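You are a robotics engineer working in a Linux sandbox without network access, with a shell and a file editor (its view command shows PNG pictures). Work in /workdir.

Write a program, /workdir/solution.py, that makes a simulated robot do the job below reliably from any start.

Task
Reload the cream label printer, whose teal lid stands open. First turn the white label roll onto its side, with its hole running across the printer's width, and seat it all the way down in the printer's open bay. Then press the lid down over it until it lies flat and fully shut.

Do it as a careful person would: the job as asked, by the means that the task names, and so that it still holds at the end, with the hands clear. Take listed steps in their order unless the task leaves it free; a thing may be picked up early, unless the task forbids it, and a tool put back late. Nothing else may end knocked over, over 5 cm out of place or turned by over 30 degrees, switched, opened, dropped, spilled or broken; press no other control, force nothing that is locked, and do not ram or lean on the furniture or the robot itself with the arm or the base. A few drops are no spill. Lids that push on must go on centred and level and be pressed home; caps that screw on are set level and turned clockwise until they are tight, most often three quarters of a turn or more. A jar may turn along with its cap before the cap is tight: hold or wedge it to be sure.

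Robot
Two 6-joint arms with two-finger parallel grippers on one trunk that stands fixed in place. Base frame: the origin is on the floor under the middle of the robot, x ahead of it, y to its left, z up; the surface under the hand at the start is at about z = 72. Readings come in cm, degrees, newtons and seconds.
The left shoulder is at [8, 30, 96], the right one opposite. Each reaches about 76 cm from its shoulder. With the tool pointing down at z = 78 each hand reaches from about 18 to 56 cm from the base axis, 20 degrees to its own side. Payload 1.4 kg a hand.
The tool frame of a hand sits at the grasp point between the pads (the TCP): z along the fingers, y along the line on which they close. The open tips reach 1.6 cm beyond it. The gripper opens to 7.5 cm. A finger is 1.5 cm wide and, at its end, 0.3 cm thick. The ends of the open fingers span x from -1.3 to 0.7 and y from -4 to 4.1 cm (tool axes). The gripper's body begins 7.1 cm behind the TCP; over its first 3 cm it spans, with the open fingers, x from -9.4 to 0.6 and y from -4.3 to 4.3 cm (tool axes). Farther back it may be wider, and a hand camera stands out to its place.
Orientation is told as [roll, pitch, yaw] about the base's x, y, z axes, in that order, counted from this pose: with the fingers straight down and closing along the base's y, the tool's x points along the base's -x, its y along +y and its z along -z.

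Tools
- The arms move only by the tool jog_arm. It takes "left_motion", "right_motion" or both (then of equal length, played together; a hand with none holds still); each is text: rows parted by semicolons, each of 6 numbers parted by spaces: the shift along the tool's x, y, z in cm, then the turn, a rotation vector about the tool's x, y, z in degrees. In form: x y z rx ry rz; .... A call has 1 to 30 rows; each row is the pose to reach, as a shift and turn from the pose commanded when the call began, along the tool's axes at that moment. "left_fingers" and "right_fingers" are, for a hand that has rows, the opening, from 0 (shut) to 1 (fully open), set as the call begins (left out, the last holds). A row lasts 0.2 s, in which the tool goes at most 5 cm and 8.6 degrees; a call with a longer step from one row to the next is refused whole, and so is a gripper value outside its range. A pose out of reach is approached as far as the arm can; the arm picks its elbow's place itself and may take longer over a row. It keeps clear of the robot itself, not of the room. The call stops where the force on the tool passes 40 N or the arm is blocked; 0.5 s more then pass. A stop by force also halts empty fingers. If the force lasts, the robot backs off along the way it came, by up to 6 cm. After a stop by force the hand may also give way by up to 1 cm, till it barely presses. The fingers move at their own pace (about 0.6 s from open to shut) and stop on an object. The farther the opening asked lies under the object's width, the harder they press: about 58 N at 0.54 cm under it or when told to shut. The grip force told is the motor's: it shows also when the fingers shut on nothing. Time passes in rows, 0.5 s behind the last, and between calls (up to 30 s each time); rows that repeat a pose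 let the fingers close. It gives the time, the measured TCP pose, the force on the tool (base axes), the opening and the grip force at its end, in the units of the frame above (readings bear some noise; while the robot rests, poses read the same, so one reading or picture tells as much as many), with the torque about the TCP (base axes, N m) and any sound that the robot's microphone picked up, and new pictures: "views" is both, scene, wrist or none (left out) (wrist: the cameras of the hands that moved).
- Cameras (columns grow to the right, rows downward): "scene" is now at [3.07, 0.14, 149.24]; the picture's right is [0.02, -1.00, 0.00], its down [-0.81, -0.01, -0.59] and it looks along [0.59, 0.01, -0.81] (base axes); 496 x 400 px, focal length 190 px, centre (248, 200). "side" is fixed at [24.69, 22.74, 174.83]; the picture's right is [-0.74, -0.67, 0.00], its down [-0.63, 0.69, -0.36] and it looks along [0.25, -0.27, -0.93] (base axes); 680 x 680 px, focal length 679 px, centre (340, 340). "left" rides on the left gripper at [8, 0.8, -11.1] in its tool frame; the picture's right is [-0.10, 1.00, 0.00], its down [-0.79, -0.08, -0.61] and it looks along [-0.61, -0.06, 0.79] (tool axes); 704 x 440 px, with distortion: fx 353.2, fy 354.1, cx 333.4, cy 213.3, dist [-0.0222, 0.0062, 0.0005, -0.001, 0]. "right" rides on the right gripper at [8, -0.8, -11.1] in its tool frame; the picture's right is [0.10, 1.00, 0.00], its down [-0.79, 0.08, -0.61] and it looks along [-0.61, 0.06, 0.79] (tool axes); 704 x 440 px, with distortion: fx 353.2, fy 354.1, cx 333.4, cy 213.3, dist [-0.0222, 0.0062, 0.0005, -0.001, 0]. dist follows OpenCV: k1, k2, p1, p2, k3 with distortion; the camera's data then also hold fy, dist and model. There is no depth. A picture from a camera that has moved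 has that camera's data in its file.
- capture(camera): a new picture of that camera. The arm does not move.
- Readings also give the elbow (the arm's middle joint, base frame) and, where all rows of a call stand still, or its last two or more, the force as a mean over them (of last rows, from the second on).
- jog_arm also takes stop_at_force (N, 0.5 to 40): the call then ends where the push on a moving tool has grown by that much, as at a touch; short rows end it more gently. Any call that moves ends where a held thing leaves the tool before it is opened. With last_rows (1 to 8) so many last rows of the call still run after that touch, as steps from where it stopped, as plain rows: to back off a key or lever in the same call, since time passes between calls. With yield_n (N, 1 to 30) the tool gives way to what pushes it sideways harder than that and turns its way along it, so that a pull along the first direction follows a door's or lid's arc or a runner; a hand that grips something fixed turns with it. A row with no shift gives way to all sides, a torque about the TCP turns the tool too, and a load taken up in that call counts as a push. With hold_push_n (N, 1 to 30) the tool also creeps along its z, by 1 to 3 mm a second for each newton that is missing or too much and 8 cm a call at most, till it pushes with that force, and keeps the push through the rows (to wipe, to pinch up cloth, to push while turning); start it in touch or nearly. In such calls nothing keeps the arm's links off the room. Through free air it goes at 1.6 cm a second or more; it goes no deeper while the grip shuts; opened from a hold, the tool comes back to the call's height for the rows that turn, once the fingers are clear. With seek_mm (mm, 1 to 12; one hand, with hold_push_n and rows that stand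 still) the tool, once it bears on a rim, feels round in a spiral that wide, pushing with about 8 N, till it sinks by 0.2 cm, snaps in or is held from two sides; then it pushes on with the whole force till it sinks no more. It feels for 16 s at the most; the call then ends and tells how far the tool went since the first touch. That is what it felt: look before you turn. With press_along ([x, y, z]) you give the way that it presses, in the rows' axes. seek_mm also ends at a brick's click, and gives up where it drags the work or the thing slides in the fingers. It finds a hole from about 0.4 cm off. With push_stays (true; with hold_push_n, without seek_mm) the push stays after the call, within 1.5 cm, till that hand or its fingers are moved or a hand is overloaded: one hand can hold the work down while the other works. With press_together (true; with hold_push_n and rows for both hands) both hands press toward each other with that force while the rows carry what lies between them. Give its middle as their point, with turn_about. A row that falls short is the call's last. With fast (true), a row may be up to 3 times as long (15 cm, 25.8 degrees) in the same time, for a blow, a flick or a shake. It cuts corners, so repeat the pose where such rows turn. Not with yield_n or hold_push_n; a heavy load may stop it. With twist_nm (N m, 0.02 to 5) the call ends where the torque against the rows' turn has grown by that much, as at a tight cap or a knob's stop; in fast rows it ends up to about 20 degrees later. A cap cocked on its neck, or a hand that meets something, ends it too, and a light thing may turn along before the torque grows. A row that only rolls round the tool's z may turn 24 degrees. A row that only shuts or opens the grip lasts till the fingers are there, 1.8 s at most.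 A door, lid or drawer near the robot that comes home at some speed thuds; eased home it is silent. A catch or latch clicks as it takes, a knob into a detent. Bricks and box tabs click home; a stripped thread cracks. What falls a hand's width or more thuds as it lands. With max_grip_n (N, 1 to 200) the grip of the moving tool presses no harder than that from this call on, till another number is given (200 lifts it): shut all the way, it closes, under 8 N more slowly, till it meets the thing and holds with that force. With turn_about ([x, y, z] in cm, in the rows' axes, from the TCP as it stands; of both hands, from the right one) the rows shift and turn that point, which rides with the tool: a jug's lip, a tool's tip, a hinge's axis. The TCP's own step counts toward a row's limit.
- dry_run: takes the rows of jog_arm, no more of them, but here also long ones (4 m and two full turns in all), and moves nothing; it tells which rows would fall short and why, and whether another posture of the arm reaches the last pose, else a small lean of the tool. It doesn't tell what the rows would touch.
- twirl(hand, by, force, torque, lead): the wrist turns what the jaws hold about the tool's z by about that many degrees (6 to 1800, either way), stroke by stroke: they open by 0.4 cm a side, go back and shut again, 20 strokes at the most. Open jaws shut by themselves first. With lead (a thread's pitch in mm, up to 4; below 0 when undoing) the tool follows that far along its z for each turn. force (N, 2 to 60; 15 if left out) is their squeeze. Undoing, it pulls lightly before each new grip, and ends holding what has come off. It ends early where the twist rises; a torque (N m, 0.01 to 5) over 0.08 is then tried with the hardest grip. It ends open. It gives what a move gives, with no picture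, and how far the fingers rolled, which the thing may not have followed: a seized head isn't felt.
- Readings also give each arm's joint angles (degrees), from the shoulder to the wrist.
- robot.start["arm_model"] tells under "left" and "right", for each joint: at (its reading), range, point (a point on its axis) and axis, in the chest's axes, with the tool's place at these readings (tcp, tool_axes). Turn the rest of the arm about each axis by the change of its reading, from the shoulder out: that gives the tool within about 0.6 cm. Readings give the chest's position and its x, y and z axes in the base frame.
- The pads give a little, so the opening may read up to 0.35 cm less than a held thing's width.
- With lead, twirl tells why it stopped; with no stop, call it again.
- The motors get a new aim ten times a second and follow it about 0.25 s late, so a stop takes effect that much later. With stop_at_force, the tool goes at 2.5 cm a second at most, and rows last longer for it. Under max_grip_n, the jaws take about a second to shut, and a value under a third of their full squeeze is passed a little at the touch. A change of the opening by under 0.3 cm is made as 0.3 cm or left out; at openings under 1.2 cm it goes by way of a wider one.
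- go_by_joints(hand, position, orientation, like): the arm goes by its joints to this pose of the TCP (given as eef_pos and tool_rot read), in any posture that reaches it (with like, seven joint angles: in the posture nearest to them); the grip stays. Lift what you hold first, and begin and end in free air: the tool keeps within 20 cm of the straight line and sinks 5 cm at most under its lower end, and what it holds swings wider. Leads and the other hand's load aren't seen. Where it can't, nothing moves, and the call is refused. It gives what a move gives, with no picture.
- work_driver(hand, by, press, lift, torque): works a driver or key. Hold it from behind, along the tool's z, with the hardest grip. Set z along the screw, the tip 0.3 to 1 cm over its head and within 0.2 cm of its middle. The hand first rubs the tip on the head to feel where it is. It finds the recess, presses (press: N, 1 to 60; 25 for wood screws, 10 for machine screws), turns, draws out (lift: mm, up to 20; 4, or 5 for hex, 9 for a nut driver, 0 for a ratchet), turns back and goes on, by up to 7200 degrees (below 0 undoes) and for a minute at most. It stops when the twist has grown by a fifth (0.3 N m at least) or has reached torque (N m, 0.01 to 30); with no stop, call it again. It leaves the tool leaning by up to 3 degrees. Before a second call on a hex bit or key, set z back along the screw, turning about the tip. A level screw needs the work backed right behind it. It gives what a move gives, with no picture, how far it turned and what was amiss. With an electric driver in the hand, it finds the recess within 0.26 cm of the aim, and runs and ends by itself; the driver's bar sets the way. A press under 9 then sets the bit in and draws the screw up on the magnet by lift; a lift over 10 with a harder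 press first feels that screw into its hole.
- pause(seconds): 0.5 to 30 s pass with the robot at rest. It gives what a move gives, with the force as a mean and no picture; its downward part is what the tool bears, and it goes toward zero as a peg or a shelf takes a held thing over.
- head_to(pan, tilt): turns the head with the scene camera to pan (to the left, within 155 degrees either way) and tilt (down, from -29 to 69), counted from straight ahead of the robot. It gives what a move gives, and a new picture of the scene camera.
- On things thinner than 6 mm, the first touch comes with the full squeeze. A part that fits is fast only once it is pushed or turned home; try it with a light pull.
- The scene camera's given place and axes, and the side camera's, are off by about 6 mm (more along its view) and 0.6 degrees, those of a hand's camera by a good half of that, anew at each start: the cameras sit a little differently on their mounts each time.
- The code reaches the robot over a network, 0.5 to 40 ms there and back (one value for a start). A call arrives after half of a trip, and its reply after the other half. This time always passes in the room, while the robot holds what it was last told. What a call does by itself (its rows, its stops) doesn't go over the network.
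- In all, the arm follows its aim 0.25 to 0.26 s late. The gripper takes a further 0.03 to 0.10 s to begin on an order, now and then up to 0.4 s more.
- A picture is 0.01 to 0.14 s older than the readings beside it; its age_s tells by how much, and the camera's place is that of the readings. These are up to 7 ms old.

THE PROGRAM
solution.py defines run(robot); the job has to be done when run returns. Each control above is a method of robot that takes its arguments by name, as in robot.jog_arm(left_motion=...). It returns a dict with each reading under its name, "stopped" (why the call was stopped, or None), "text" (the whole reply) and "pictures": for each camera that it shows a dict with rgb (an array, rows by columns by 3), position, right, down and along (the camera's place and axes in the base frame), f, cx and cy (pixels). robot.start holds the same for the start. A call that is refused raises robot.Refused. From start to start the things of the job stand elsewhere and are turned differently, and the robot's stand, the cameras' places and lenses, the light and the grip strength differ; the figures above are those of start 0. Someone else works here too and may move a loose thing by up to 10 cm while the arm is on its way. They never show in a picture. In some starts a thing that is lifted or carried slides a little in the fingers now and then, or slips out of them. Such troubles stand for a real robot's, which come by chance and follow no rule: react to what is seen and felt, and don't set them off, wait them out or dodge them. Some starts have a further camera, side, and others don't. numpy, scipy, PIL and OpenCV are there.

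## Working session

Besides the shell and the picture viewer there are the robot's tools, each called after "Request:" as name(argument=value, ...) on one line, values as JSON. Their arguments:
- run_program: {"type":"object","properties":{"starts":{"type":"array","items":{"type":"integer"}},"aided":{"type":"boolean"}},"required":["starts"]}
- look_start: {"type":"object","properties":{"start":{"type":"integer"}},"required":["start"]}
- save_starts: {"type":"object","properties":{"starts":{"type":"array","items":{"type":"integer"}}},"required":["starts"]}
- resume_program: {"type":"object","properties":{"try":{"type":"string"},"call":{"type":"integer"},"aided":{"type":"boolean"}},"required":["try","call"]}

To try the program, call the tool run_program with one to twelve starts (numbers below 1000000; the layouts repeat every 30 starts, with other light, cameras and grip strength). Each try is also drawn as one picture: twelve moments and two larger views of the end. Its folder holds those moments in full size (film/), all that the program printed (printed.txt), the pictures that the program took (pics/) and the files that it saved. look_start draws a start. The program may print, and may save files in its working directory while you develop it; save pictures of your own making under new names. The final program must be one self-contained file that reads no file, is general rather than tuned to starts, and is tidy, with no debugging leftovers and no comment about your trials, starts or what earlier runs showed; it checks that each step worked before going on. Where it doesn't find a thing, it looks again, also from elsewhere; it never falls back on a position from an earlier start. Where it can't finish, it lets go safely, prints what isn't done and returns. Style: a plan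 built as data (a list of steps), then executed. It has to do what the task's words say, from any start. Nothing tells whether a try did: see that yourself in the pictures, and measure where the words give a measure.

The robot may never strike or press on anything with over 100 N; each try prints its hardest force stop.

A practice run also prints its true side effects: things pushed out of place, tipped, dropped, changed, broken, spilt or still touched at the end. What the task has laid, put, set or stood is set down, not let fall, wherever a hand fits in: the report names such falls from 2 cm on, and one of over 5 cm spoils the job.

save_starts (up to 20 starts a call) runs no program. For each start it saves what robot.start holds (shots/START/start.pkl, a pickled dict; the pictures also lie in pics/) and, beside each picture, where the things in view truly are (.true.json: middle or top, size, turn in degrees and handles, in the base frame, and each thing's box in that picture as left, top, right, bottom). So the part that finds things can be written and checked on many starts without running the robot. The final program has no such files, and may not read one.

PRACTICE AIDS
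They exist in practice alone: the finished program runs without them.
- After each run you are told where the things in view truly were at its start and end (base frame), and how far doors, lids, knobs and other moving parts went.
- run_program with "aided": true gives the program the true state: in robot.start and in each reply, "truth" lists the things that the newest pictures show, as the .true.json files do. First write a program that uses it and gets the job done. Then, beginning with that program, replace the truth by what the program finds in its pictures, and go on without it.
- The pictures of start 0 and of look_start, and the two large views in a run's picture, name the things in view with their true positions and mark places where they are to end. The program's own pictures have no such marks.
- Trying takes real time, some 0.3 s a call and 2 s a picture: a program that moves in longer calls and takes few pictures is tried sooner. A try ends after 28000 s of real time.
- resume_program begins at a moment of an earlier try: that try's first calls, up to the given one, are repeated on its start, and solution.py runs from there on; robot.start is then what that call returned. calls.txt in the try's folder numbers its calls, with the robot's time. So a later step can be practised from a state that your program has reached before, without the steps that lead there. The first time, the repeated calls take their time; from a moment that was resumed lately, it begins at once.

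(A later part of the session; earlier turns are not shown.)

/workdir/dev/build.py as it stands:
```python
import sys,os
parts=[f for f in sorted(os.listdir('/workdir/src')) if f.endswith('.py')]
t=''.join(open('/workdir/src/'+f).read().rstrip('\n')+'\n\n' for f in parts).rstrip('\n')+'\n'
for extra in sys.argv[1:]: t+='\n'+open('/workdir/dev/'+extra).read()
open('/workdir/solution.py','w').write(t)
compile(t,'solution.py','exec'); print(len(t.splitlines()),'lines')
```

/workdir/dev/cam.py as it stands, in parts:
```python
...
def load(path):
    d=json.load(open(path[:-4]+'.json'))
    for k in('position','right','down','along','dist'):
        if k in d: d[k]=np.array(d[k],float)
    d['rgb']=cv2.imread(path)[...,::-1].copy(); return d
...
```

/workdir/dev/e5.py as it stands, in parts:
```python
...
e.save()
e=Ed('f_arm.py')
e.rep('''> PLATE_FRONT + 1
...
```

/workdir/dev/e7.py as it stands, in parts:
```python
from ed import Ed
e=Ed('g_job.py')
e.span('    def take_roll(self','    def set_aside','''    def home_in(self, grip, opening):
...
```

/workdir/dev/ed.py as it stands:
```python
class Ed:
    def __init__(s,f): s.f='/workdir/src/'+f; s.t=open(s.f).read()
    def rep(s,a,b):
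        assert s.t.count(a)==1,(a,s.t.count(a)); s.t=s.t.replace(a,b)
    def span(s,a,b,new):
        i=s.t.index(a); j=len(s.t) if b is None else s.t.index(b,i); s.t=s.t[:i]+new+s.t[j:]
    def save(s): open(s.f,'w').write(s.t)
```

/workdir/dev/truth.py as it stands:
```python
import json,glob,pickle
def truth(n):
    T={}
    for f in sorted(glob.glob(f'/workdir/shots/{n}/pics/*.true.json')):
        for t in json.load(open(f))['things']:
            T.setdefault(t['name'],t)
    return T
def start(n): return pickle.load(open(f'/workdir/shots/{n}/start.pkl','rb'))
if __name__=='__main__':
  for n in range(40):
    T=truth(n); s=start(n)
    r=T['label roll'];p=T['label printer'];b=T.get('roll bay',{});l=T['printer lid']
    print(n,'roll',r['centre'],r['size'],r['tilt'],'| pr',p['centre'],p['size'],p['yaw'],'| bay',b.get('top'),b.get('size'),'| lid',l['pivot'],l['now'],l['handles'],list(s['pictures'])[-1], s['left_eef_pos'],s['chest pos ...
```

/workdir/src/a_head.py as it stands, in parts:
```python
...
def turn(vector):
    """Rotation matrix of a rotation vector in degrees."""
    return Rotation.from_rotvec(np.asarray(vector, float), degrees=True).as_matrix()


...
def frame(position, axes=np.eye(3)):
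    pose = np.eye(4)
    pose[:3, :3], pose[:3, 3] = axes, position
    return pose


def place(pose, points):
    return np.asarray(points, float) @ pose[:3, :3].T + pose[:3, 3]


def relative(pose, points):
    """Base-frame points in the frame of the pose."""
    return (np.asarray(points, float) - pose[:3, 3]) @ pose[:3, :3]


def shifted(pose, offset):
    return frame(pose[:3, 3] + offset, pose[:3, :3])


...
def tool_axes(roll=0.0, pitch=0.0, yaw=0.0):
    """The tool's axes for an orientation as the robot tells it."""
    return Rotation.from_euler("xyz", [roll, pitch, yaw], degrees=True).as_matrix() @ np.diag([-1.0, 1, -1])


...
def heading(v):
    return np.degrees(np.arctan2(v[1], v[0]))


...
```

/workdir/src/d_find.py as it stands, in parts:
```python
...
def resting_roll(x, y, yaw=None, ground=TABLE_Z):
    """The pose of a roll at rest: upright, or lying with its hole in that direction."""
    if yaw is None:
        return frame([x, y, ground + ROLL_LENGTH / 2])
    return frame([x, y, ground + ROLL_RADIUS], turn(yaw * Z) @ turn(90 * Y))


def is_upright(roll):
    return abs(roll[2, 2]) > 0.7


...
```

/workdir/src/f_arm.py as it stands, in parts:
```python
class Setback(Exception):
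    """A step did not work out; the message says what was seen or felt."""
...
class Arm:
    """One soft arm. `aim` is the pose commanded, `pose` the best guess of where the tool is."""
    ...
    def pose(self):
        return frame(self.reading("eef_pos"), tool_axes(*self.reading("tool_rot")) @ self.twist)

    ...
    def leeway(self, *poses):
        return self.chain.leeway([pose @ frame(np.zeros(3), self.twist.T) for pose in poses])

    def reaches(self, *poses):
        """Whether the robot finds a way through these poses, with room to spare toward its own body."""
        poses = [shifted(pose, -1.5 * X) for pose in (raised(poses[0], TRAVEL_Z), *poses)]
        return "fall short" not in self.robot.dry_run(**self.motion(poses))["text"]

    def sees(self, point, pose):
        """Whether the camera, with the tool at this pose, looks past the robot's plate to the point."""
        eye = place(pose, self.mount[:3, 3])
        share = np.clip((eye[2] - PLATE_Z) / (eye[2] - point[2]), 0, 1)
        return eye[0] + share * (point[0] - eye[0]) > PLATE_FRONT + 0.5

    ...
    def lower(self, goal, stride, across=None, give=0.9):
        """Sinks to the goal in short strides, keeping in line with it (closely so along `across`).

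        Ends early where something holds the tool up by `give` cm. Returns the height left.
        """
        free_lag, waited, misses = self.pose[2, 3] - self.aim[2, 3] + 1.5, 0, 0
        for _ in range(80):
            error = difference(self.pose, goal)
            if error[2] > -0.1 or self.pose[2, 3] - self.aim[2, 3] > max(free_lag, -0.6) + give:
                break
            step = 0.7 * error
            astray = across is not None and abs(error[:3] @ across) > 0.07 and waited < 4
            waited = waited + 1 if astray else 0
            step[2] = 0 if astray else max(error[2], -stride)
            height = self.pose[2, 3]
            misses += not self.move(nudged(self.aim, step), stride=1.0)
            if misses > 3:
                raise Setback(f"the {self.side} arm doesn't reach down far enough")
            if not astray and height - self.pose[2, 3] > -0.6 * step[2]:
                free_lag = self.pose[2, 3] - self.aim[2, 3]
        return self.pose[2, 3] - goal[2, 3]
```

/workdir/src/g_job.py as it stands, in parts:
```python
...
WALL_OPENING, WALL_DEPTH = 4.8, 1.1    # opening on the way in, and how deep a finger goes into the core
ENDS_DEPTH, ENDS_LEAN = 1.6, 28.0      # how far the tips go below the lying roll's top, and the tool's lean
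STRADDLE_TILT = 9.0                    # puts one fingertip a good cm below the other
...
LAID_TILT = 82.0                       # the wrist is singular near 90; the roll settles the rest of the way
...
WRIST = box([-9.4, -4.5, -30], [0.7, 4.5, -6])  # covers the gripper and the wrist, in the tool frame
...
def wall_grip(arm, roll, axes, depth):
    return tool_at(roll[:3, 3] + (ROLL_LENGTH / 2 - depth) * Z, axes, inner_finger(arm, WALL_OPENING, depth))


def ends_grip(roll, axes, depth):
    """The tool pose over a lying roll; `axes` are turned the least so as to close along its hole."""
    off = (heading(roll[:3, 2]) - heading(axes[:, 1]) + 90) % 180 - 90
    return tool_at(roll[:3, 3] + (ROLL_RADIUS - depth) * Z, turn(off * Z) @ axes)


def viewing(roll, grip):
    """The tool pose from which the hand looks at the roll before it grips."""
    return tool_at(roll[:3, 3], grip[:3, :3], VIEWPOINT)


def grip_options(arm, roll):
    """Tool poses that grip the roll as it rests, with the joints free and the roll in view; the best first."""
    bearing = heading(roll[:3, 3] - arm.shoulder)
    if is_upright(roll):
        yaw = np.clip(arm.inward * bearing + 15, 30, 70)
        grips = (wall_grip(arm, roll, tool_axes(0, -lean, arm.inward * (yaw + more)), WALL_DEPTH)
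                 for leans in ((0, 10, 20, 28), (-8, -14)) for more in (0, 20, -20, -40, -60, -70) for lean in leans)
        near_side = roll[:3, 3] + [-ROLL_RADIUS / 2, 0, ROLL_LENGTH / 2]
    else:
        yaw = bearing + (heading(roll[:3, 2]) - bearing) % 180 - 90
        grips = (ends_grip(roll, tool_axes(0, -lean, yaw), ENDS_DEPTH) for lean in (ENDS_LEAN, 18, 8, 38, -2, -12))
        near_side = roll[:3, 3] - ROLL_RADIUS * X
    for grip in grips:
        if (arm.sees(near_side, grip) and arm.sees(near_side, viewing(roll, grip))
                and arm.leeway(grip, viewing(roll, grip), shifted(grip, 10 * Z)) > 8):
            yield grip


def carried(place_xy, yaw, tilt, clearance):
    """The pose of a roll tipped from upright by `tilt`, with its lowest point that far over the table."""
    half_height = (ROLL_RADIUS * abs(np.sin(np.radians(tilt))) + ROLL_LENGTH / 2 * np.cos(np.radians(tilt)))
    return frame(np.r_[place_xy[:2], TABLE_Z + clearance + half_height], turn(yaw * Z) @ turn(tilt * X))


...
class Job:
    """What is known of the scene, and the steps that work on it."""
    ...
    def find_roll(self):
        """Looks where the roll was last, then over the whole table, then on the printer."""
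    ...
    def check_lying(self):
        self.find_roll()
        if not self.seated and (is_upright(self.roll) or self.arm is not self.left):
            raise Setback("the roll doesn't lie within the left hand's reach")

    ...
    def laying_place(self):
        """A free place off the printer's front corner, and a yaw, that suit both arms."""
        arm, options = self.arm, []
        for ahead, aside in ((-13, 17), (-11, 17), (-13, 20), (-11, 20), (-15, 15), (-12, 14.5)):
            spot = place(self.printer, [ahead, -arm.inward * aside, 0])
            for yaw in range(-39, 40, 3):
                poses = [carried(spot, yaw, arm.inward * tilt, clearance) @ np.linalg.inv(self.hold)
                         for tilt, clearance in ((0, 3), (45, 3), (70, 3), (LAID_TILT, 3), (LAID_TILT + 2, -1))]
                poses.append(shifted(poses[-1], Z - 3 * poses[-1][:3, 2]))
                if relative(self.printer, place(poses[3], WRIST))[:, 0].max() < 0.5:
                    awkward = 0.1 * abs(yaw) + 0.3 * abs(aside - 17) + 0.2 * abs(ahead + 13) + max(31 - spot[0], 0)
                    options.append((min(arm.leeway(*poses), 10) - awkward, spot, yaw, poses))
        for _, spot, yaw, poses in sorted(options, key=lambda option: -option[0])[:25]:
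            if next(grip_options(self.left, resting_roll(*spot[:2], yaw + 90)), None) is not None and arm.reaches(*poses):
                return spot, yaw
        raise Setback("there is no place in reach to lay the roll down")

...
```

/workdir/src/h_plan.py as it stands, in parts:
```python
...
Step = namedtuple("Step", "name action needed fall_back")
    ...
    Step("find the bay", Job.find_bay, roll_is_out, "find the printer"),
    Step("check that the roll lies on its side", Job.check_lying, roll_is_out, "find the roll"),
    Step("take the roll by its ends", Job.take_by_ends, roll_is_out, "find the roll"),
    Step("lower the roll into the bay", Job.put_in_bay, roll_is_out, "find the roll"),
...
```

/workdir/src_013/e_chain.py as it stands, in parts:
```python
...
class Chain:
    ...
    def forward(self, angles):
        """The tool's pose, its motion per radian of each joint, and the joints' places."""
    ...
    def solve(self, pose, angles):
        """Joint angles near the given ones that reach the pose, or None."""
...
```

```bash
cd /workdir && awk '/== take the roll by its ends/,/== swing/' runs/023_start1310/trace.txt | grep -v dry | cut -c1-190; echo; awk '/== check that the roll lies/,0' runs/023_start1248/trace.txt | cut -c1-190 | head -50; awk '/== take the roll by its ends/,/== lower/' runs/023_start1186/trace.txt | cut -c1-190
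```

```text
== take the roll by its ends call 53 t 58.7
   locate #12 roll_edges share 0.98 at [32.66 -5.93 76.55] moved [ 0.22  0.24 -0.03  0.11 -0.01  0.17] true [32.7, -5.6, 76.0] -3.0 90
   lower left -0.01 calls 3 err [ 0.05  0.02  0.01 -0.13 -0.12 -0.  ] lag [-0.05  0.31 -0.62]
   locate #13 roll_edges share 0.97 at [32.6 -6.  76.5] moved [-0.07 -0.05 -0.06  0.11 -0.    0.06] true [32.7, -5.6, 76.0] -3.0 90
   lower left -0.20 calls 5 err [ 0.18 -0.19  0.2  -0.62 -0.41 -0.03] lag [ 0.1  -0.11 -0.25]
   straddle err [ 0.05  0.36  0.07  0.16 -0.12  0.05] lag [-0.   -0.34 -0.18  0.16 -0.12  0.05]
   lower left 0.00 calls 3 err [ 0.12  0.05 -0.   -0.02 -0.02 -0.04] lag [ 0.07  0.04 -0.35]
   locate #14 roll_edges share 0.94 at [32.7  -6.12 76.49] moved [ 0.11 -0.11 -0.01 -0.19 -0.02  0.27] true [32.9, -5.6, 76.0] -3.0 90
   locate #15 roll_edges share 0.98 at [31.93 -4.74 76.83] moved [ 0.    0.   -0.   -0.02 -0.02  0.01] true [32.0, -4.2, 76.2] 5.0 93
   w 7.17 4.84 twist [-0.02  0.5   3.9 ] [-1.61 -2.82  0.03]
== lower the roll into the bay call 78 t 81.8
   locate #16 roll_edges share 0.96 at [32.43 -5.27 86.19] moved [ 0.08  0.05 -0.94  0.19  0.01  0.05] true [32.5, -4.8, 85.6] 4.0 93
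   ** slid 80 [ 0.34  0.01  0.88 -0.19  0.02  0.04]
   locate #17 roll_edges share 0.89 at [51.   12.22 86.99] moved [-0.03  0.03  0.01  0.35 -0.03  0.47] true [50.9, 12.3, 86.6] 2.0 90
   locate #18 roll_edges share 0.93 at [51.73 11.6  86.86] moved [-0.   -0.    0.   -0.01 -0.01  0.07] true [51.6, 11.6, 86.5] -4.0 89
   locate #19 printer_edges share 0.96 at [46.44 12.09 72.  ] moved [ 0.19  0.25 -0.13  0.3  -0.47  0.  ] true [46.0, 12.0, 76.2] -90.0 0
   lower left -0.12 calls 4 err [-0.08  0.02  0.12 -0.04  0.01  0.01] lag [ 0.73 -0.14  1.53]
   locate #20 roll_edges share 0.96 at [51.87 11.91 85.12] moved [ 0.01 -0.01 -0.01 -0.08 -0.04 -0.1 ] true [51.8, 12.0, 84.7] -2.0 89
   locate #21 printer_edges share 0.97 at [46.27 11.95 72.09] moved [-0.01 -0.03  0.05  0.   -0.21 -0.1 ] true [46.0, 12.0, 76.2] -90.0 0
   lower left -0.19 calls 0 err [-0.16 -0.03  0.19  0.04 -0.2   0.01] lag [ 0.73 -0.14  1.53]
   lower left 0.01 calls 3 err [ 0.11 -0.12 -0.01 -0.32 -0.02 -0.07] lag [ 0.97 -0.35  1.73]
   !! 93 jog_arm stopped in row 2 (left hand): the held thing left the tool; the commanded pose is now the measured one None clock: 97.6 left_eef_pos: [51.89, 11.77, 89.01] left_tool_rot: [-
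   SETBACK the left arm was stopped (stopped in row 2 (left hand): the held thing left the tool; the commanded pose is now the measured one) call 93
   w 0.0 4.84 twist [0.2  1.17 3.66] [-1.61 -2.82  0.03]
== find the roll call 96 t 103.4
   locate #22 printer_edges share 0.85 at [45.95 11.61 72.  ] moved [-0.25 -0.33 -0.11 -0.    0.57 -0.36] true [46.0, 12.0, 76.2] -90.0 0
   locate #23 outline share 0.94 at [51.71 11.99 77.52] moved [ 0.02  0.4   0.26  0.1  -0.   -0.1 ] true [51.6, 12.4, 77.2] 0.0 90
   w 7.48 4.84 twist [0.09 0.6  3.32] [-1.61 -2.82  0.03]
== swing the lid down call 99 t 105.8

== check that the roll lies on its side call 46 t 54.0
   dry left hand would fall short: row 3 (row 3: the arm would meet the robot's body; short by 1.6 cm and 0.0 degrees; no clear posture r
   grip for [ 30.6  -13.27  76.  ] -82.71066446080108 ('left', array([ -0., -18.,   7.]))
   locate #11 roll_edges share 0.98 at [ 30.98 -14.65  76.4 ] moved [ 0.38 -1.39  0.4  -1.07 -0.13 -2.82] true [31.4, -13.5, 76.0] -175.0 90
   w 7.5 4.75 twist [-0.99  1.15 -0.65] [-1.04  0.91 -0.  ]
== take the roll by its ends call 50 t 57.1
   locate #12 roll_edges share 0.98 at [ 31.23 -14.2   76.45] moved [ 0.27  0.21  0.07 -0.07 -0.01 -0.11] true [31.4, -13.5, 76.0] -175.0 90
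   lower left -0.18 calls 3 err [ 0.1  -0.02  0.18 -0.33 -0.08  0.3 ] lag [ 0.19  0.18 -0.43]
   locate #13 roll_edges share 0.94 at [ 31.28 -14.16  76.4 ] moved [ 0.05  0.03 -0.05  0.1   0.03  0.2 ] true [31.4, -13.5, 76.0] -175.0 90
   lower left 0.91 calls 4 err [-0.13  0.23 -0.91  0.91  0.5   0.04] lag [ 0.04  0.11 -0.6 ]
   SETBACK a finger came down on the roll call 65
   w 7.5 4.75 twist [-0.97  1.15 -0.65] [-1.04  0.91 -0.  ]
== find the roll call 66 t 72.1
   dry left hand would fall short: row 3 (row 3: the arm would meet the robot's body; short by 1.2 cm and 0.0 degrees; no clear posture r
   grip for [ 31.28 -14.17  76.4 ] -85.43763356006802 ('left', array([  0., -18.,   5.]))
   locate #14 roll_edges share 0.98 at [ 31.06 -14.38  76.4 ] moved [-0.23 -0.21  0.   -0.03  0.01 -0.23] true [31.4, -13.5, 76.0] -175.0 90
   w 7.5 4.75 twist [-0.99  1.15 -0.65] [-1.04  0.91 -0.  ]
== find the bay call 70 t 73.5
   locate #15 printer_edges share 0.87 at [41.19  6.74 72.15] moved [-0.    0.13 -0.13  0.85 -0.11 -0.5 ] true [41.0, 7.0, 76.2] -90.0 0
   locate #16 printer_edges share 0.96 at [41.14  6.68 72.26] moved [-0.02  0.14  0.13  0.16  0.07  0.45] true [41.0, 7.0, 76.2] -90.0 0
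   w 7.5 4.75 twist [ 0.06  1.19 -1.03] [-1.04  0.91 -0.  ]
== check that the roll lies on its side call 74 t 78.3
   dry left hand would fall short: row 3 (row 3: the arm would meet the robot's body; short by 1.2 cm and 0.0 degrees; no clear posture r
   dry right hand would fall short: row 3 (row 3: the arm would meet the robot's body; short by 1.1 cm and 0.0 degrees; no clear posture 
   grip for [ 31.06 -14.38  76.4 ] -85.66475822267718 ('right', array([  0., -18.,   4.]))
   locate #17 roll_edges share 0.99 at [ 31.64 -13.01  76.29] moved [ 0.59  1.37 -0.11  0.56  0.05  1.51] true [31.4, -13.5, 76.0] -175.0 90
   SETBACK the roll doesn't lie within the left hand's reach call 80
   w 7.5 7.45 twist [ 0.06  1.19 -1.03] [-0.51  0.89 -0.18]
== find the roll call 81 t 86.0
   dry left hand would fall short: row 3 (row 3: the arm would meet the robot's body; short by 1.1 cm and 0.0 degrees; no clear posture r
   grip for [ 31.65 -13.13  76.28] -84.15655119021181 ('left', array([  0., -18.,   6.]))
   locate #18 roll_edges share 0.97 at [ 31.06 -14.61  76.4 ] moved [-0.59 -1.48  0.12 -1.07 -0.1  -1.45] true [31.4, -13.5, 76.0] -175.0 90
   w 7.5 7.45 twist [-0.96  1.17 -0.69] [-0.51  0.89 -0.18]
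== find the bay call 86 t 92.9
   locate #19 printer_edges share 0.86 at [41.19  6.8  72.14] moved [ 0.02  0.2  -0.12  0.89 -0.1  -0.45] true [41.0, 7.0, 76.2] -90.0 0
   locate #20 printer_edges share 0.93 at [41.19  6.68 72.28] moved [ 0.03  0.12  0.16  0.21 -0.01  0.44] true [41.0, 7.0, 76.2] -90.0 0
   w 7.5 7.45 twist [ 0.18  1.29 -1.05] [-0.51  0.89 -0.18]
== check that the roll lies on its side call 90 t 97.5
   dry left hand would fall short: row 3 (row 3: the arm would meet the robot's body; short by 1.2 cm and 0.0 degrees; no clear posture r
   dry right hand would fall short: row 3 (row 3: the arm would meet the robot's body; short by 1.1 cm and 0.0 degrees; no clear posture 
   grip for [ 31.04 -14.37  76.38] -85.60603147079303 ('right', array([  0., -18.,   4.]))
   locate #21 roll_edges share 0.98 at [ 31.67 -13.15  76.31] moved [ 0.62  1.22 -0.07 -0.09  0.    1.41] true [31.4, -13.5, 76.0] -175.0 90
   SETBACK the roll doesn't lie within the left hand's reach call 96
   w 7.5 7.45 twist [ 0.18  1.29 -1.05] [-0.59  0.89 -0.15]
== find the roll call 97 t 105.2
   dry left hand would fall short: row 3 (row 3: the arm would meet the robot's body; short by 1.1 cm and 0.0 degrees; no clear posture r
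   grip for [ 31.67 -13.13  76.31] -84.20089105313441 ('left', array([ -0., -18.,   6.]))
   locate #22 roll_edges share 0.96 at [ 31.05 -14.66  76.38] moved [-0.61 -1.53  0.07 -1.23 -0.12 -1.52] true [31.4, -13.5, 76.0] -175.0 90
   w 7.5 7.45 twist [-0.98  1.28 -0.66] [-0.59  0.89 -0.15]
== find the bay call 102 t 112.1
== take the roll by its ends call 57 t 53.3
   locate #14 roll_edges share 0.94 at [ 24.79 -10.1   76.86] moved [ 0.29  0.11  0.14  0.02  0.02 -0.21] true [26.0, -8.5, 76.0] 16.0 90
   lower left 0.04 calls 2 err [ 0.03  0.01 -0.04 -0.03 -0.2  -0.02] lag [ 0.04  0.25 -0.58]
   locate #15 roll_edges share 0.97 at [ 24.86 -10.08  76.83] moved [ 0.07  0.02 -0.03  0.02  0.02 -0.  ] true [26.0, -8.5, 76.0] 16.0 90
   lower left -0.02 calls 5 err [-0.02 -0.02  0.02 -0.07 -0.14  0.04] lag [ 0.11 -0.07 -0.35]
   straddle err [-0.1   0.3   0.21 -0.05 -0.41  0.16] lag [ 0.08 -0.38 -0.14 -0.05 -0.41  0.16]
   lower left 0.04 calls 2 err [-0.13  0.16 -0.04  0.06  0.34 -0.29] lag [-0.12 -0.11 -0.14]
   locate #16 roll_edges share 0.91 at [ 24.79 -10.28  76.92] moved [-0.07 -0.2   0.09  0.04  0.02 -0.22] true [26.1, -8.6, 76.0] 16.0 90
   locate #17 roll_edges share 0.93 at [24.3  -9.26 77.55] moved [ 0.   -0.   -0.01 -0.09 -0.01 -0.02] true [25.5, -7.6, 76.6] 15.0 93
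   w 7.18 4.85 twist [-4.41  2.57 -0.46] [ 3.48 -6.32 -0.01]
== lower the roll into the bay call 78 t 72.2
```

```bash
cd /workdir && awk '$1>=51 && $1<=66' runs/023_start1248/jog.txt | cut -c1-160; echo; awk '$1>=60 && $1<=78' runs/023_start1310/jog.txt | cut -c1-160; cat dev/V.py | head -30
```

```text
51 left 4 [ 30.97 -14.37  86.08] lag [-0.03 -0.04 -0.52  0.38  0.27 -0.26] F [-0.8, 2.2, 0.3] w 7.5
53 left 3 [ 31.2  -14.43  84.57] lag [-0.02  0.19 -0.76  0.69  0.54 -0.23] F [-0.7, -0.3, 0.8] w 7.5
54 left 2 [ 31.14 -14.23  83.58] lag [ 0.05  0.16 -0.47  0.54  0.5  -0.24] F [-0.8, -1.8, 0.0] w 7.5
55 left 2 [ 31.13 -14.28  83.06] lag [ 0.11  0.23 -0.61  0.68  0.64 -0.28] F [-2.3, 3.4, 1.2] w 7.5
56 left 2 [ 31.11 -14.17  82.75] lag [ 0.19  0.18 -0.43  0.31  0.52  0.04] F [-1.4, 3.7, 0.2] w 7.5
58 left 2 [ 31.07 -14.14  82.86] lag [ 0.23  0.15 -0.04  0.22  0.41  0.1 ] F [-1.5, 2.0, -0.8] w 7.5
59 left 3 [ 31.22 -13.17  82.96] lag [ 0.21 -0.05  0.59 -0.55 -0.08 -0.14] F [3.4, -6.0, -0.1] w 7.5
60 left 2 [ 31.13 -13.32  83.29] lag [ 0.28 -0.06  0.77 -0.71 -0.34 -0.03] F [3.8, -6.3, 0.1] w 7.5
61 left 2 [ 31.22 -13.26  83.38] lag [ 0.25 -0.16  0.92 -0.87 -0.61 -0.03] F [-0.7, -0.2, -1.6] w 7.5
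62 left 2 [ 31.27 -13.41  83.33] lag [ 0.18 -0.08  0.47 -0.49 -0.48 -0.03] F [2.9, -4.8, 0.0] w 7.5
63 left 2 [ 31.23 -13.35  82.93] lag [ 0.17 -0.11  0.37 -0.18 -0.45  0.  ] F [1.4, -3.4, 0.1] w 7.5
64 left 2 [ 31.21 -13.35  82.89] lag [ 0.17 -0.13 -0.09 -0.01 -0.34 -0.  ] F [0.1, 2.2, -0.1] w 7.5
65 left 2 [ 31.33 -13.6   82.9 ] lag [ 0.04  0.11 -0.6   0.82  0.12  0.03] F [0.6, -2.0, 0.9] w 7.5
66 left 5 [ 30.27 -12.92  87.22] lag [ 0.12 -0.15  0.88 -0.53 -0.54  0.24] F [1.2, -0.9, -2.2] w 7.5

60 left 2 [32.3  -5.95 82.99] lag [-0.05  0.31 -0.62  0.22  0.22 -0.04] F [-0.6, -1.2, 1.5] w 7.5
62 left 2 [32.26 -5.85 82.99] lag [-0.01  0.21 -0.12  0.13  0.12  0.01] F [1.8, -4.0, 0.9] w 7.5
63 left 3 [32.3  -5.11 83.29] lag [ 0.03  0.13  0.25 -0.69 -0.01 -0.32] F [1.4, -4.2, -0.3] w 7.5
64 left 2 [32.19 -5.06 83.4 ] lag [ 0.18  0.01  0.44 -0.62 -0.25 -0.01] F [2.8, -7.5, -1.5] w 7.5
65 left 2 [32.29 -4.96 83.37] lag [ 0.2  -0.19  0.68 -0.78 -0.47  0.04] F [-1.1, -1.4, -1.9] w 7.5
66 left 2 [32.45 -5.18 83.45] lag [ 0.07 -0.13  0.1  -0.32 -0.3   0.13] F [0.2, -1.8, -0.8] w 7.5
67 left 2 [32.55 -5.39 83.44] lag [-0.11  0.08 -0.39  0.46  0.21  0.1 ] F [-1.3, 3.0, 0.3] w 7.5
68 left 2 [32.47 -5.35 83.12] lag [-0.17  0.18 -0.57  0.84  0.35  0.16] F [-1.2, 0.2, 1.6] w 7.5
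69 left 2 [32.27 -5.12 82.5 ] lag [-0.06  0.06 -0.45  0.71  0.21 -0.02] F [0.4, 2.0, 0.9] w 7.5
70 left 2 [32.16 -5.   81.86] lag [ 0.1  -0.11 -0.25  0.08 -0.19  0.  ] F [-2.2, 3.1, 0.6] w 7.5
71 left 10 [32.24 -6.35 81.43] lag [-0.   -0.34 -0.18  0.16 -0.12  0.05] F [-0.3, 4.0, 1.0] w 7.5
72 left 2 [32.26 -6.34 81.41] lag [ 0.01 -0.1  -0.51  0.27 -0.21  0.09] F [0.2, -0.3, 2.7] w 7.5
73 left 2 [32.35 -6.27 81.14] lag [-0.06  0.08 -0.59  0.56 -0.09  0.03] F [-1.2, -0.8, 3.0] w 7.5
74 left 2 [32.17 -6.04 80.55] lag [ 0.07  0.04 -0.35  0.44 -0.14  0.  ] F [-1.0, 3.3, 0.5] w 7.5
75 left 4 [32.26 -6.08 80.56] lag [-0.02  0.08 -0.36  0.53  0.06 -0.05] F [0.0, -0.1, 1.8] w 7.17
77 left 3 [31.62 -4.91 80.91] lag [ 0.62 -1.09  1.89 -2.49 -1.84 -0.14] F [-0.4, -0.4, -5.9] w 7.17
import sys,os; sys.path.insert(0,'/workdir/dev')
from truth import *; from mont import mont; from cam import load,pic
for f in sorted(os.listdir('/workdir/src')):
    if f[0] in 'abcdefgh' and f.endswith('.py'): exec(compile(open('/workdir/src/'+f).read(),f,'exec'))
def draw(v,items,box=None,sc=1.0):
    im=v.rgb[...,::-1].clip(0,255).astype(np.uint8).copy(); im[v.blocked>0]=im[v.blocked>0]//2+np.array([40,0,40],np.uint8)
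    x0,y0,x1,y1=box or (0,0,im.shape[1],im.shape[0])
    im=cv2.resize(im[y0:y1,x0:x1],None,fx=sc,fy=sc,interpolation=cv2.INTER_CUBIC)
    for P,out,col in items:
        E=out(relative(P,v.eye))
        for u in v.project(place(P,E[:,:3])): cv2.circle(im,(int((u[0]-x0+.5)*sc),int((u[1]-y0+.5)*sc)),1,col,-1)
    return im
def txt(im,t): cv2.putText(im,t,(4,16),0,.5,(0,255,255),1); return im
```

```bash
cd /workdir/dev && cat > t1.py <<'E'
from V import *
import pickle
st=pickle.load(open('/workdir/shots/18/start.pkl','rb'))
class R: pass
L=Arm(R(),st,'left'); Rr=Arm(R(),st,'right')
print('left leeway (lean28/18/8) hole 95')
for x in (26,28,30,32,34):
    row=[]
    for y in (-16,-14,-12,-10,-8,-6):
        roll=resting_roll(x,y,95); o=[]
        for lean in (28,23,18,8):
            g=ends_grip(roll,tool_axes(0,-lean,5),ENDS_DEPTH); ns=roll[:3,3]-4*X
            s=L.sees(ns,g) and L.sees(ns,viewing(roll,g))
            o.append(f"{L.leeway(g,viewing(roll,g),shifted(g,10*Z)):2.0f}{' ' if s else '*'}")
        row.append(''.join(o))
    print(x,' | '.join(row))
roll=resting_roll(30,-12); axes=tool_axes(0,-3,40); grip=wall_grip(Rr,roll,axes,WALL_DEPTH)
hold=np.linalg.inv(grip)@frame(roll[:3,3],turn((heading(axes[:,1])-90)*Z))
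for py in (7,12):
  P=frame([41,py,72])
  for ahead,aside in ((-13, 17), (-11, 17), (-13, 20), (-11, 20), (-15, 15), (-12, 14.5),(-9,17),(-9,15)):
    spot=place(P,[ahead,-aside,0]); row=[]
    for yaw in range(-21,22,3):
        poses=[carried(spot,yaw,t,c)@np.linalg.inv(hold) for t,c in ((0, 3), (45, 3), (70, 3), (LAID_TILT, 3), (LAID_TILT + 2, -1))]
        poses.append(shifted(poses[-1], Z - 3 * poses[-1][:3, 2]))
        w=relative(P, place(poses[3], WRIST))[:, 0].max()
        row.append(f"{Rr.leeway(*poses):3.0f}{' ' if w<.5 else 'w'}")
    print(py,ahead,aside,''.join(row))
print('          ',''.join(f'{y:3d} ' for y in range(-21,22,3)))
g=ends_grip(resting_roll(31,-14,95),tool_axes(0,-18,5),ENDS_DEPTH)
for nm,p in(('grip',g),('view',viewing(resting_roll(31,-14,95),g)),('up',shifted(g,10*Z))): print(nm,L.chain.solve(p,L.chain.zero).round())
print(L.chain.low,L.chain.high)
E
python3 t1.py
```

```text
left leeway (lean28/18/8) hole 95
26 15*11* 7*-1  | 20*18*14* 7  | 25*22*19*13  | 28*26*23*17  | 31*29*26*20  | 34*32*29*23 
28 14* 9* 3 -1  | 20*17*13  2  | 25*22*18 10  | 29*26*22 15  | 32*29*26 19  | 35*32*29 22 
30 12* 6 -1 -1  | 20*15 10 -1  | 25*21 17  7  | 29*25 21 13  | 32*29 25 17  | 35*32 28 20 
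32  9 -1 -1 -1  | 18 13  6 -1  | 24 20 15  0  | 28 24 20 10  | 32 28 24 15  | 35 31 27 18 
34 -1 -1 -1 -1  | 17  9 -1 -1  | 23 18 11 -1  | 28 23 18  4  | 32 27 22 11  | 35 31 26 16 
7 -13 17  -1  -1  -1  -1  -1   4   5   4   4   5   6   8w  5w  1w -1w
7 -11 17  -1  -1  -1  -1  -1   4   4   4   4   5   6w  7w  1w -1w -1w
7 -13 20  -1  -1  -1   5   4   4   5   6   7   9   7   3w -1w -1w -1w
7 -11 20  -1  -1  -1   4   5   4   4   5   7   9   4w -1w -1w -1w -1w
7 -15 15  -1  -1  -1  -1  -1  -1  -1   4   5   4   4   5   6w  8w  5w
7 -12 14.5  -1  -1  -1  -1  -1  -1   0   4   4   4   4w  5w  6w  4w -1w
7 -9 17  -1  -1  -1  -1   2   4   4   4   4   5w  6w  3w -1w -1w -1w
7 -9 15  -1  -1  -1  -1  -1   1   5   4   4   4w  4w  6w  3w -1w -1w
12 -13 17  -1  -1  -1  -1  -1  -1  -1  -1   4   4   4   4w  4w  5w  6w
12 -11 17  -1  -1  -1  -1  -1  -1  -1   0   5   4   4w  4w  4w  5w  3w
12 -13 20  -1  -1  -1  -1  -1  -1   1   4   5   4   4   5w  7w  5w  0w
12 -11 20  -1  -1  -1  -1  -1  -1   4   4   5   4   4w  5w  7w  1w -1w
12 -15 15  -1  -1  -1  -1  -1  -1  -1  -1  -1  -1   5   4   4w  4w  4w
12 -12 14.5  -1  -1  -1  -1  -1  -1  -1  -1  -1   6   5w  4w  4w  4w  4w
12 -9 17  -1  -1  -1  -1  -1  -1  -1   6   5   4w  4w  4w  4w  6w -1w
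12 -9 15  -1  -1  -1  -1  -1  -1  -1   0   7   5w  4w  4w  4w  4w  5w
           -21 -18 -15 -12  -9  -6  -3   0   3   6   9  12  15  18  21 
grip [ 61.  59.  57.  57. 106.  65.]
view [ 68.  50.  54.  71. 107.  72.]
up [ 61.  58.  35.  79. 106.  65.]
[-148.  -88.    2.  -88.    2. -118.] [173. 118. 175.  88. 178. 118.]
```

```bash
cd /workdir && cat > dev/e8.py <<'E'
from ed import Ed
e=Ed('g_job.py')
e.rep('''        grips = (ends_grip(roll, tool_axes(0, -lean, yaw), ENDS_DEPTH) for lean in (ENDS_LEAN, 18, 8, 38, -2, -12))
''','''        grips = (ends_grip(roll, tool_axes(0, -lean, yaw), ENDS_DEPTH)
                 for lean in (ENDS_LEAN, 23, 18, 13, 8, 33, 38, 2, -5, -12))
''')
e.rep('ENDS_DEPTH, ENDS_LEAN = 1.6, 28.0','ENDS_DEPTH, ENDS_LEAN = 1.9, 28.0')
e.rep('''        self.find_roll()
        if not self.seated and (is_upright(self.roll) or self.arm is not self.left):
''','''        if is_upright(self.roll) or self.arm is not self.left:
''')
e.save()
e=Ed('h_plan.py')
e.rep('''    Step("check that the roll lies on its side", Job.check_lying, roll_is_out, "find the roll"),
''','''    Step("find the roll again", Job.find_roll, roll_is_out, "find the roll"),
    Step("check that the roll lies on its side", Job.check_lying, roll_is_out, "fetch the roll"),
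''')
e.save()
e=Ed('f_arm.py')
e.rep('''        free_lag, waited, misses = self.pose[2, 3] - self.aim[2, 3] + 1.5, 0, 0
''','''        free_lag, waited, misses = self.pose[2, 3] - self.aim[2, 3] + 1.5, 0, 0
        friction_lag = -0.6 if self.holding else 0.3  # how far a freely sinking tool stays over its aim at least
''')
e.rep('max(free_lag, -0.6) + give','max(free_lag, friction_lag) + give')
e.save()
E
cd dev && python3 e8.py && cd .. && python3 dev/build.py dbg.py; grep -E '^==|spot|lower left' runs/022_start1248/trace.txt | head -20; awk '$1>=24 && $1<=50' runs/022_start1248/jog.txt | cut -c1-150; ls runs/022_start1248/film; python3 - <<'E'
import json,glob
for t in json.load(open(glob.glob('/workdir/shots/18/pics/*scene.true.json')[0])):
    if 'punnet' in t['name'] or 'tub' in t['name']: print(t)
E
```

```text
1309 lines
== find the printer call 0 t 0.0
== find the roll call 1 t 0.0
== take the roll by its wall call 8 t 8.3
   lower left 0.04 calls 2 err [ 0.02 -0.04 -0.04  0.18  0.16  0.17] lag [-0.11 -0.19 -0.42]
   lower left -0.03 calls 4 err [ 0.03 -0.01  0.03 -0.16 -0.06  0.07] lag [-0.06 -0.21 -0.4 ]
   lower left 0.04 calls 2 err [-0.08  0.04 -0.04  0.17  0.33 -0.02] lag [-0.13 -0.15 -0.41]
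== lay the roll on its side call 22 t 25.0
   spot [-11. -20.   0.] 6
   lower left 2.68 calls 6 err [-0.15 -0.12 -2.68 -1.1  -1.39  0.86] lag [ 0.09  0.22 -0.18]
== find the bay call 46 t 51.3
== check that the roll lies on its side call 50 t 56.2
== take the roll by its ends call 54 t 59.2
   lower left 0.07 calls 3 err [ 0.05 -0.14 -0.07 -0.   -0.37 -0.03] lag [ 0.18  0.16 -0.52]
   lower left -0.31 calls 9 err [-0.02 -0.02  0.31 -0.09  0.13  0.04] lag [ 0.08  0.06 -0.08]
   lower left -0.11 calls 9 err [ 0.1  -0.08  0.11 -0.15 -0.18  0.01] lag [-0.04  0.22 -0.73]
== lower the roll into the bay call 83 t 85.2
   lower left 0.00 calls 6 err [-0.05  0.02 -0.   -0.05  0.12 -0.06] lag [ 0.59 -0.27  0.16]
   lower left 0.05 calls 0 err [-0.3  -0.25 -0.05  0.44  0.12 -0.13] lag [ 0.59 -0.27  0.16]
   lower left -0.03 calls 4 err [ 0.05 -0.04  0.03 -0.1  -0.07  0.09] lag [ 0.46 -0.27  0.14]
   lower left -0.03 calls 4 err [ 0.05  0.02  0.03  0.08  0.13 -0.12] lag [ 0.63 -0.09  0.1 ]
25 right 2 [24.08 -6.46 81.82] lag [ 0.2   0.37  0.93  1.04 -0.63  0.16] F [0.7, -0.4, -5.2] w 3.15
28 right 2 [24.08 -6.44 81.83] lag [ 0.2   0.35  0.97  1.04 -0.63  0.16] F [1.2, 0.7, -5.2] w 3.15
29 right 11 [ 29.81 -10.91  82.05] lag [ 0.2  -0.04  0.68  0.04 -0.74 -0.64] F [2.0, 2.4, -2.7] w 3.15
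31 right 17 [ 30.42 -17.36  81.38] lag [ 0.24  0.28  1.05  2.45  2.13 -2.01] F [-2.1, 2.3, -1.1] w 3.12
33 right 2 [ 30.56 -17.29  81.01] lag [ 0.27  0.42  0.92  2.37  1.91 -1.72] F [-3.0, 2.3, 0.9] w 3.1
34 right 2 [ 30.67 -17.12  80.55] lag [ 0.24  0.41  0.88  2.39  2.08 -1.6 ] F [-1.3, 0.1, -0.7] w 3.1
35 right 2 [ 30.6  -17.07  80.02] lag [ 0.31  0.4   0.91  2.39  1.95 -1.46] F [-2.8, 1.4, -0.3] w 3.1
36 right 2 [ 30.67 -17.06  79.76] lag [ 0.29  0.4   0.67  2.31  1.68 -1.23] F [-3.9, 2.0, 2.5] w 3.1
37 right 2 [ 30.73 -16.98  79.66] lag [ 0.22  0.31  0.27  1.61  0.72 -0.85] F [-2.5, 1.3, 1.6] w 3.1
38 right 2 [ 30.82 -16.94  79.61] lag [ 0.09  0.22 -0.18  0.73 -0.35 -0.13] F [-1.0, -0.8, 2.1] w 3.1
39 right 4 [ 30.86 -17.    79.48] lag [ 0.05  0.28 -0.05  1.01  0.07 -0.22] F [-0.9, -0.3, -0.8] w 4.8
41 right 2 [ 30.86 -16.94  78.85] lag [-0.01  0.17  0.11  0.87  0.66 -0.22] F [-0.8, -0.2, 1.5] w 4.8
43 right 2 [ 30.7  -16.91  78.56] lag [ 0.07  0.12  0.02  0.69  0.24 -0.13] F [-1.4, 0.6, 1.2] w 4.8
45 right 6 [ 31.42 -19.57  78.86] lag [-0.07 -0.16 -0.3  -0.12  0.49  0.35] F [-1.4, 2.5, 2.3] w 4.8
46 right 16 [ 33.97 -35.95  92.53] lag [ 0.03 -0.07  0.47 -0.33 -0.49 -0.2 ] F [0.6, -0.5, -1.8] w 4.8
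47 left 12 [31.56  6.89 91.76] lag [ 0.09 -0.2  -0.09 -0.   -0.5   0.35] F [-2.6, 2.5, -0.7] w 7.5
49 left 4 [37.79  6.31 90.11] lag [-0.01  0.2  -0.4   0.51  0.08  0.16] F [0.2, -2.2, 2.9] w 7.5
00_0s.png
01_0s.png
02_25s.png
03_37s.png
04_51s.png
05_62s.png
06_79s.png
07_91s.png
08_102s.png
09_114s.png
10_140s.png
11_153s.pngTraceback (most recent call last):
  File "<stdin>", line 3, in <module>
TypeError: string indices must be integers, not 'str'
```

```bash
cd /workdir && cat > dev/ex4.py <<'E'
def run(robot):
    r=robot.head_to(pan=-35,tilt=58)
    print([ (t['name'],t.get('centre'),t.get('size')) for t in r.get('truth',[]) if 'punnet' in t['name'] or 'tub' in t['name']], r['right_joint angles'], r['right_eef_pos'], r['right_tool_rot'])
    cv2.imwrite('a.png',cv2.resize(r['pictures']['scene']['rgb'][100:330,120:420,::-1],None,fx=3,fy=3,interpolation=cv2.INTER_CUBIC))
E
python3 dev/build.py ex4.py
```

```text
1239 lines
```

Request:
resume_program(try="022_start1248", call=45, aided=true)

```text
start 1248: the program ran to its end; ended at 49 s after 1 calls; force stops 0; side effects: none; picture: runs/024_start1248/film.png
truly, at the start (base frame, cm): label roll middle [26.7, -7.6, 75.6], turned 160.0 degrees; roll bay top [46.5, 7.0, 73.2], turned -90.0 degrees; printer lid middle [57.5, 7.0, 87.9], turned to 100.0 degrees (shut 0.0, open 100.0); sponge middle [49.0, 33.0, 73.6]; scrubbing brush middle [50.7, 23.0, 76.2], turned 0.0 degrees; label printer cord middle [54.2, 20.6, 76.9]; pulp punnet middle [55.0, -32.0, 75.2], turned -92.0 degrees; red cull tub middle [54.5, -13.0, 78.0], turned -90.0 degrees; sweet potato middle [55.0, -46.1, 74.2], turned 6.0 degrees; label printer middle [41.0, 7.0, 76.2], turned -90.0 degrees; spray bottle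 middle [65.0, 34.0, 85.5], turned -90.0 degrees; spray bottle trigger middle [65.0, 37.7, 94.5], turned to -0.0 degrees (shut 0.0, open 20.0); print button middle [34.8, 2.8, 81.4], slid to -0.0 (shut 0.0, open 0.3); sweet potato middle [55.0, -52.6, 74.3], turned 2.0 degrees; label printer plug middle [65.0, 21.0, 74.1], turned -90.0 degrees; lot card middle [30.0, -55.0, 72.0], turned -90.0 degrees
truly, at the end (base frame, cm): label roll middle [31.3, -13.5, 76.0], turned -171.0 degrees; roll bay top [46.5, 7.0, 73.2], turned -90.0 degrees; printer lid middle [57.5, 7.0, 87.9], turned to 100.0 degrees (shut 0.0, open 100.0); print button middle [34.8, 2.8, 81.4], slid to -0.0 (shut 0.0, open 0.3); red cull tub middle [54.5, -13.0, 78.0], turned -90.0 degrees; sponge middle [49.0, 33.0, 73.6]; pulp punnet middle [55.2, -32.1, 75.2], turned -91.0 degrees; scrubbing brush middle [50.7, 23.0, 76.2], turned 0.0 degrees; label printer middle [41.0, 7.0, 76.2], turned -90.0 degrees; label printer cord middle [54.2, 20.6, 76.9]; spray bottle trigger middle [65.0, 37.7, 94.5], turned to -0.0 degrees (shut 0.0, open 20.0); spray bottle middle [65.0, 34.0, 85.5], turned -90.0 degrees; lot card middle [30.0, -55.0, 72.0], turned -90.0 degrees; label printer plug middle [65.0, 21.0, 74.1], turned -90.0 degrees; sweet potato middle [55.0, -52.6, 74.3], turned 2.0 degrees; start button middle [74.5, -20.0, 80.4], slid to -0.0 (shut 0.0, open 0.3)
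truly, parts that move: printer lid turns from 0 (shut) to 100 (open) degrees: 100 at the start, 100 to 100 on the way, 100 at the end; spray bottle trigger turns from 0 (shut) to 20 (open) degrees: -0 at the start, -0 to -0 on the way, -0 at the end; print button slides from 0 (shut) to 3 (open) mm: -0 at the start, -0 to -0 on the way, -0 at the end; start button slides from 0 (shut) to 3 (open) mm: -0 at the start, -0 to -0 on the way, -0 at the end
[('red cull tub', [54.5, -13.0, 78.0], [17.0, 22.0, 12.0]), ('pulp punnet', [55.2, -32.1, 75.2], [13.5, 18.5, 6.5])] [-10.3, 59.3, 0.0, 106.1, 63.0, 17.5, -52.1] [31.43, -19.56, 78.85] [78.5, -2.3, 3.4]
```

View /workdir/runs/024_start1248/a.png

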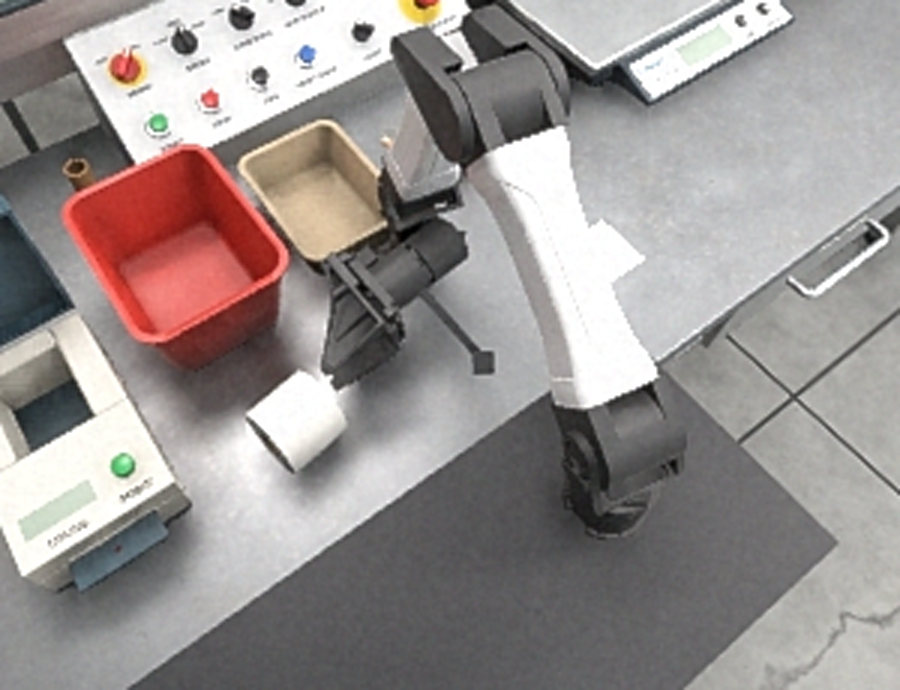

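```bash
cd /workdir/dev && cat > t2.py <<'E'
from V import *
import pickle
st=pickle.load(open('/workdir/shots/18/start.pkl','rb'))
class R: pass
Rr=Arm(R(),st,'right')
T,_,pts=Rr.chain.forward(np.array([-10.3, 59.3, 106.1, 63.0, 17.5, -52.1]))
print(T[:3,3]); print(np.round(pts,1)); print(relative(T,pts).round(1))
print(place(T,WRIST).round(1))
E
python3 t2.py
```

```text
[ 31.41313543 -19.56911123  78.88449241]
[[  6.  -30.   91.9]
 [  8.  -30.4  96. ]
 [ 30.3 -34.4 109.5]
 [ 42.1 -36.6  87.3]
 [ 39.2 -36.   79.4]
 [ 36.5 -32.1  81.7]]
[[ 25.4  12.  -11.5]
 [ 23.3  15.8 -12.8]
 [  0.8  27.1 -20.6]
 [-10.    4.3 -18.9]
 [ -6.8  -3.1 -16.6]
 [ -4.4  -0.  -13.1]]
[[ 42.5 -49.2  80.8]
 [ 41.3 -25.8  76.1]
 [ 42.1 -47.5  89.7]
 [ 40.9 -24.   84.9]
 [ 32.5 -49.9  80.4]
 [ 31.2 -26.4  75.6]
 [ 32.  -48.1  89.3]
 [ 30.8 -24.6  84.5]]
```

```bash
cd /workdir && cat > dev/e9.py <<'E'
from ed import Ed
e=Ed('g_job.py')
e.span('                if relative(self.printer, place(poses[3], WRIST))','        raise Setback("there is no place','''                intrusion = relative(self.printer, place(poses[3], WRIST))[:, 0].max() + 1.5  # among the bins
                if intrusion < 2:
                    awkward = (0.1 * abs(yaw) + 0.3 * abs(aside - 17) + 0.2 * abs(ahead + 13)
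                               + max(31 - spot[0], 0) + 1.5 * max(intrusion, 0))
                    options.append((min(arm.leeway(*poses), 10) - awkward, spot, yaw, poses))
        for _, spot, yaw, poses in sorted(options, key=lambda option: -option[0])[:25]:
            left_grips = grip_options(self.left, resting_roll(*spot[:2], yaw + 90))
            if next(left_grips, None) is not None and arm.reaches(*poses):
                return spot, yaw
''')
e.save()
E
cd dev && python3 e9.py && cd .. && python3 dev/build.py dbg.py
```

```text
1312 lines
```

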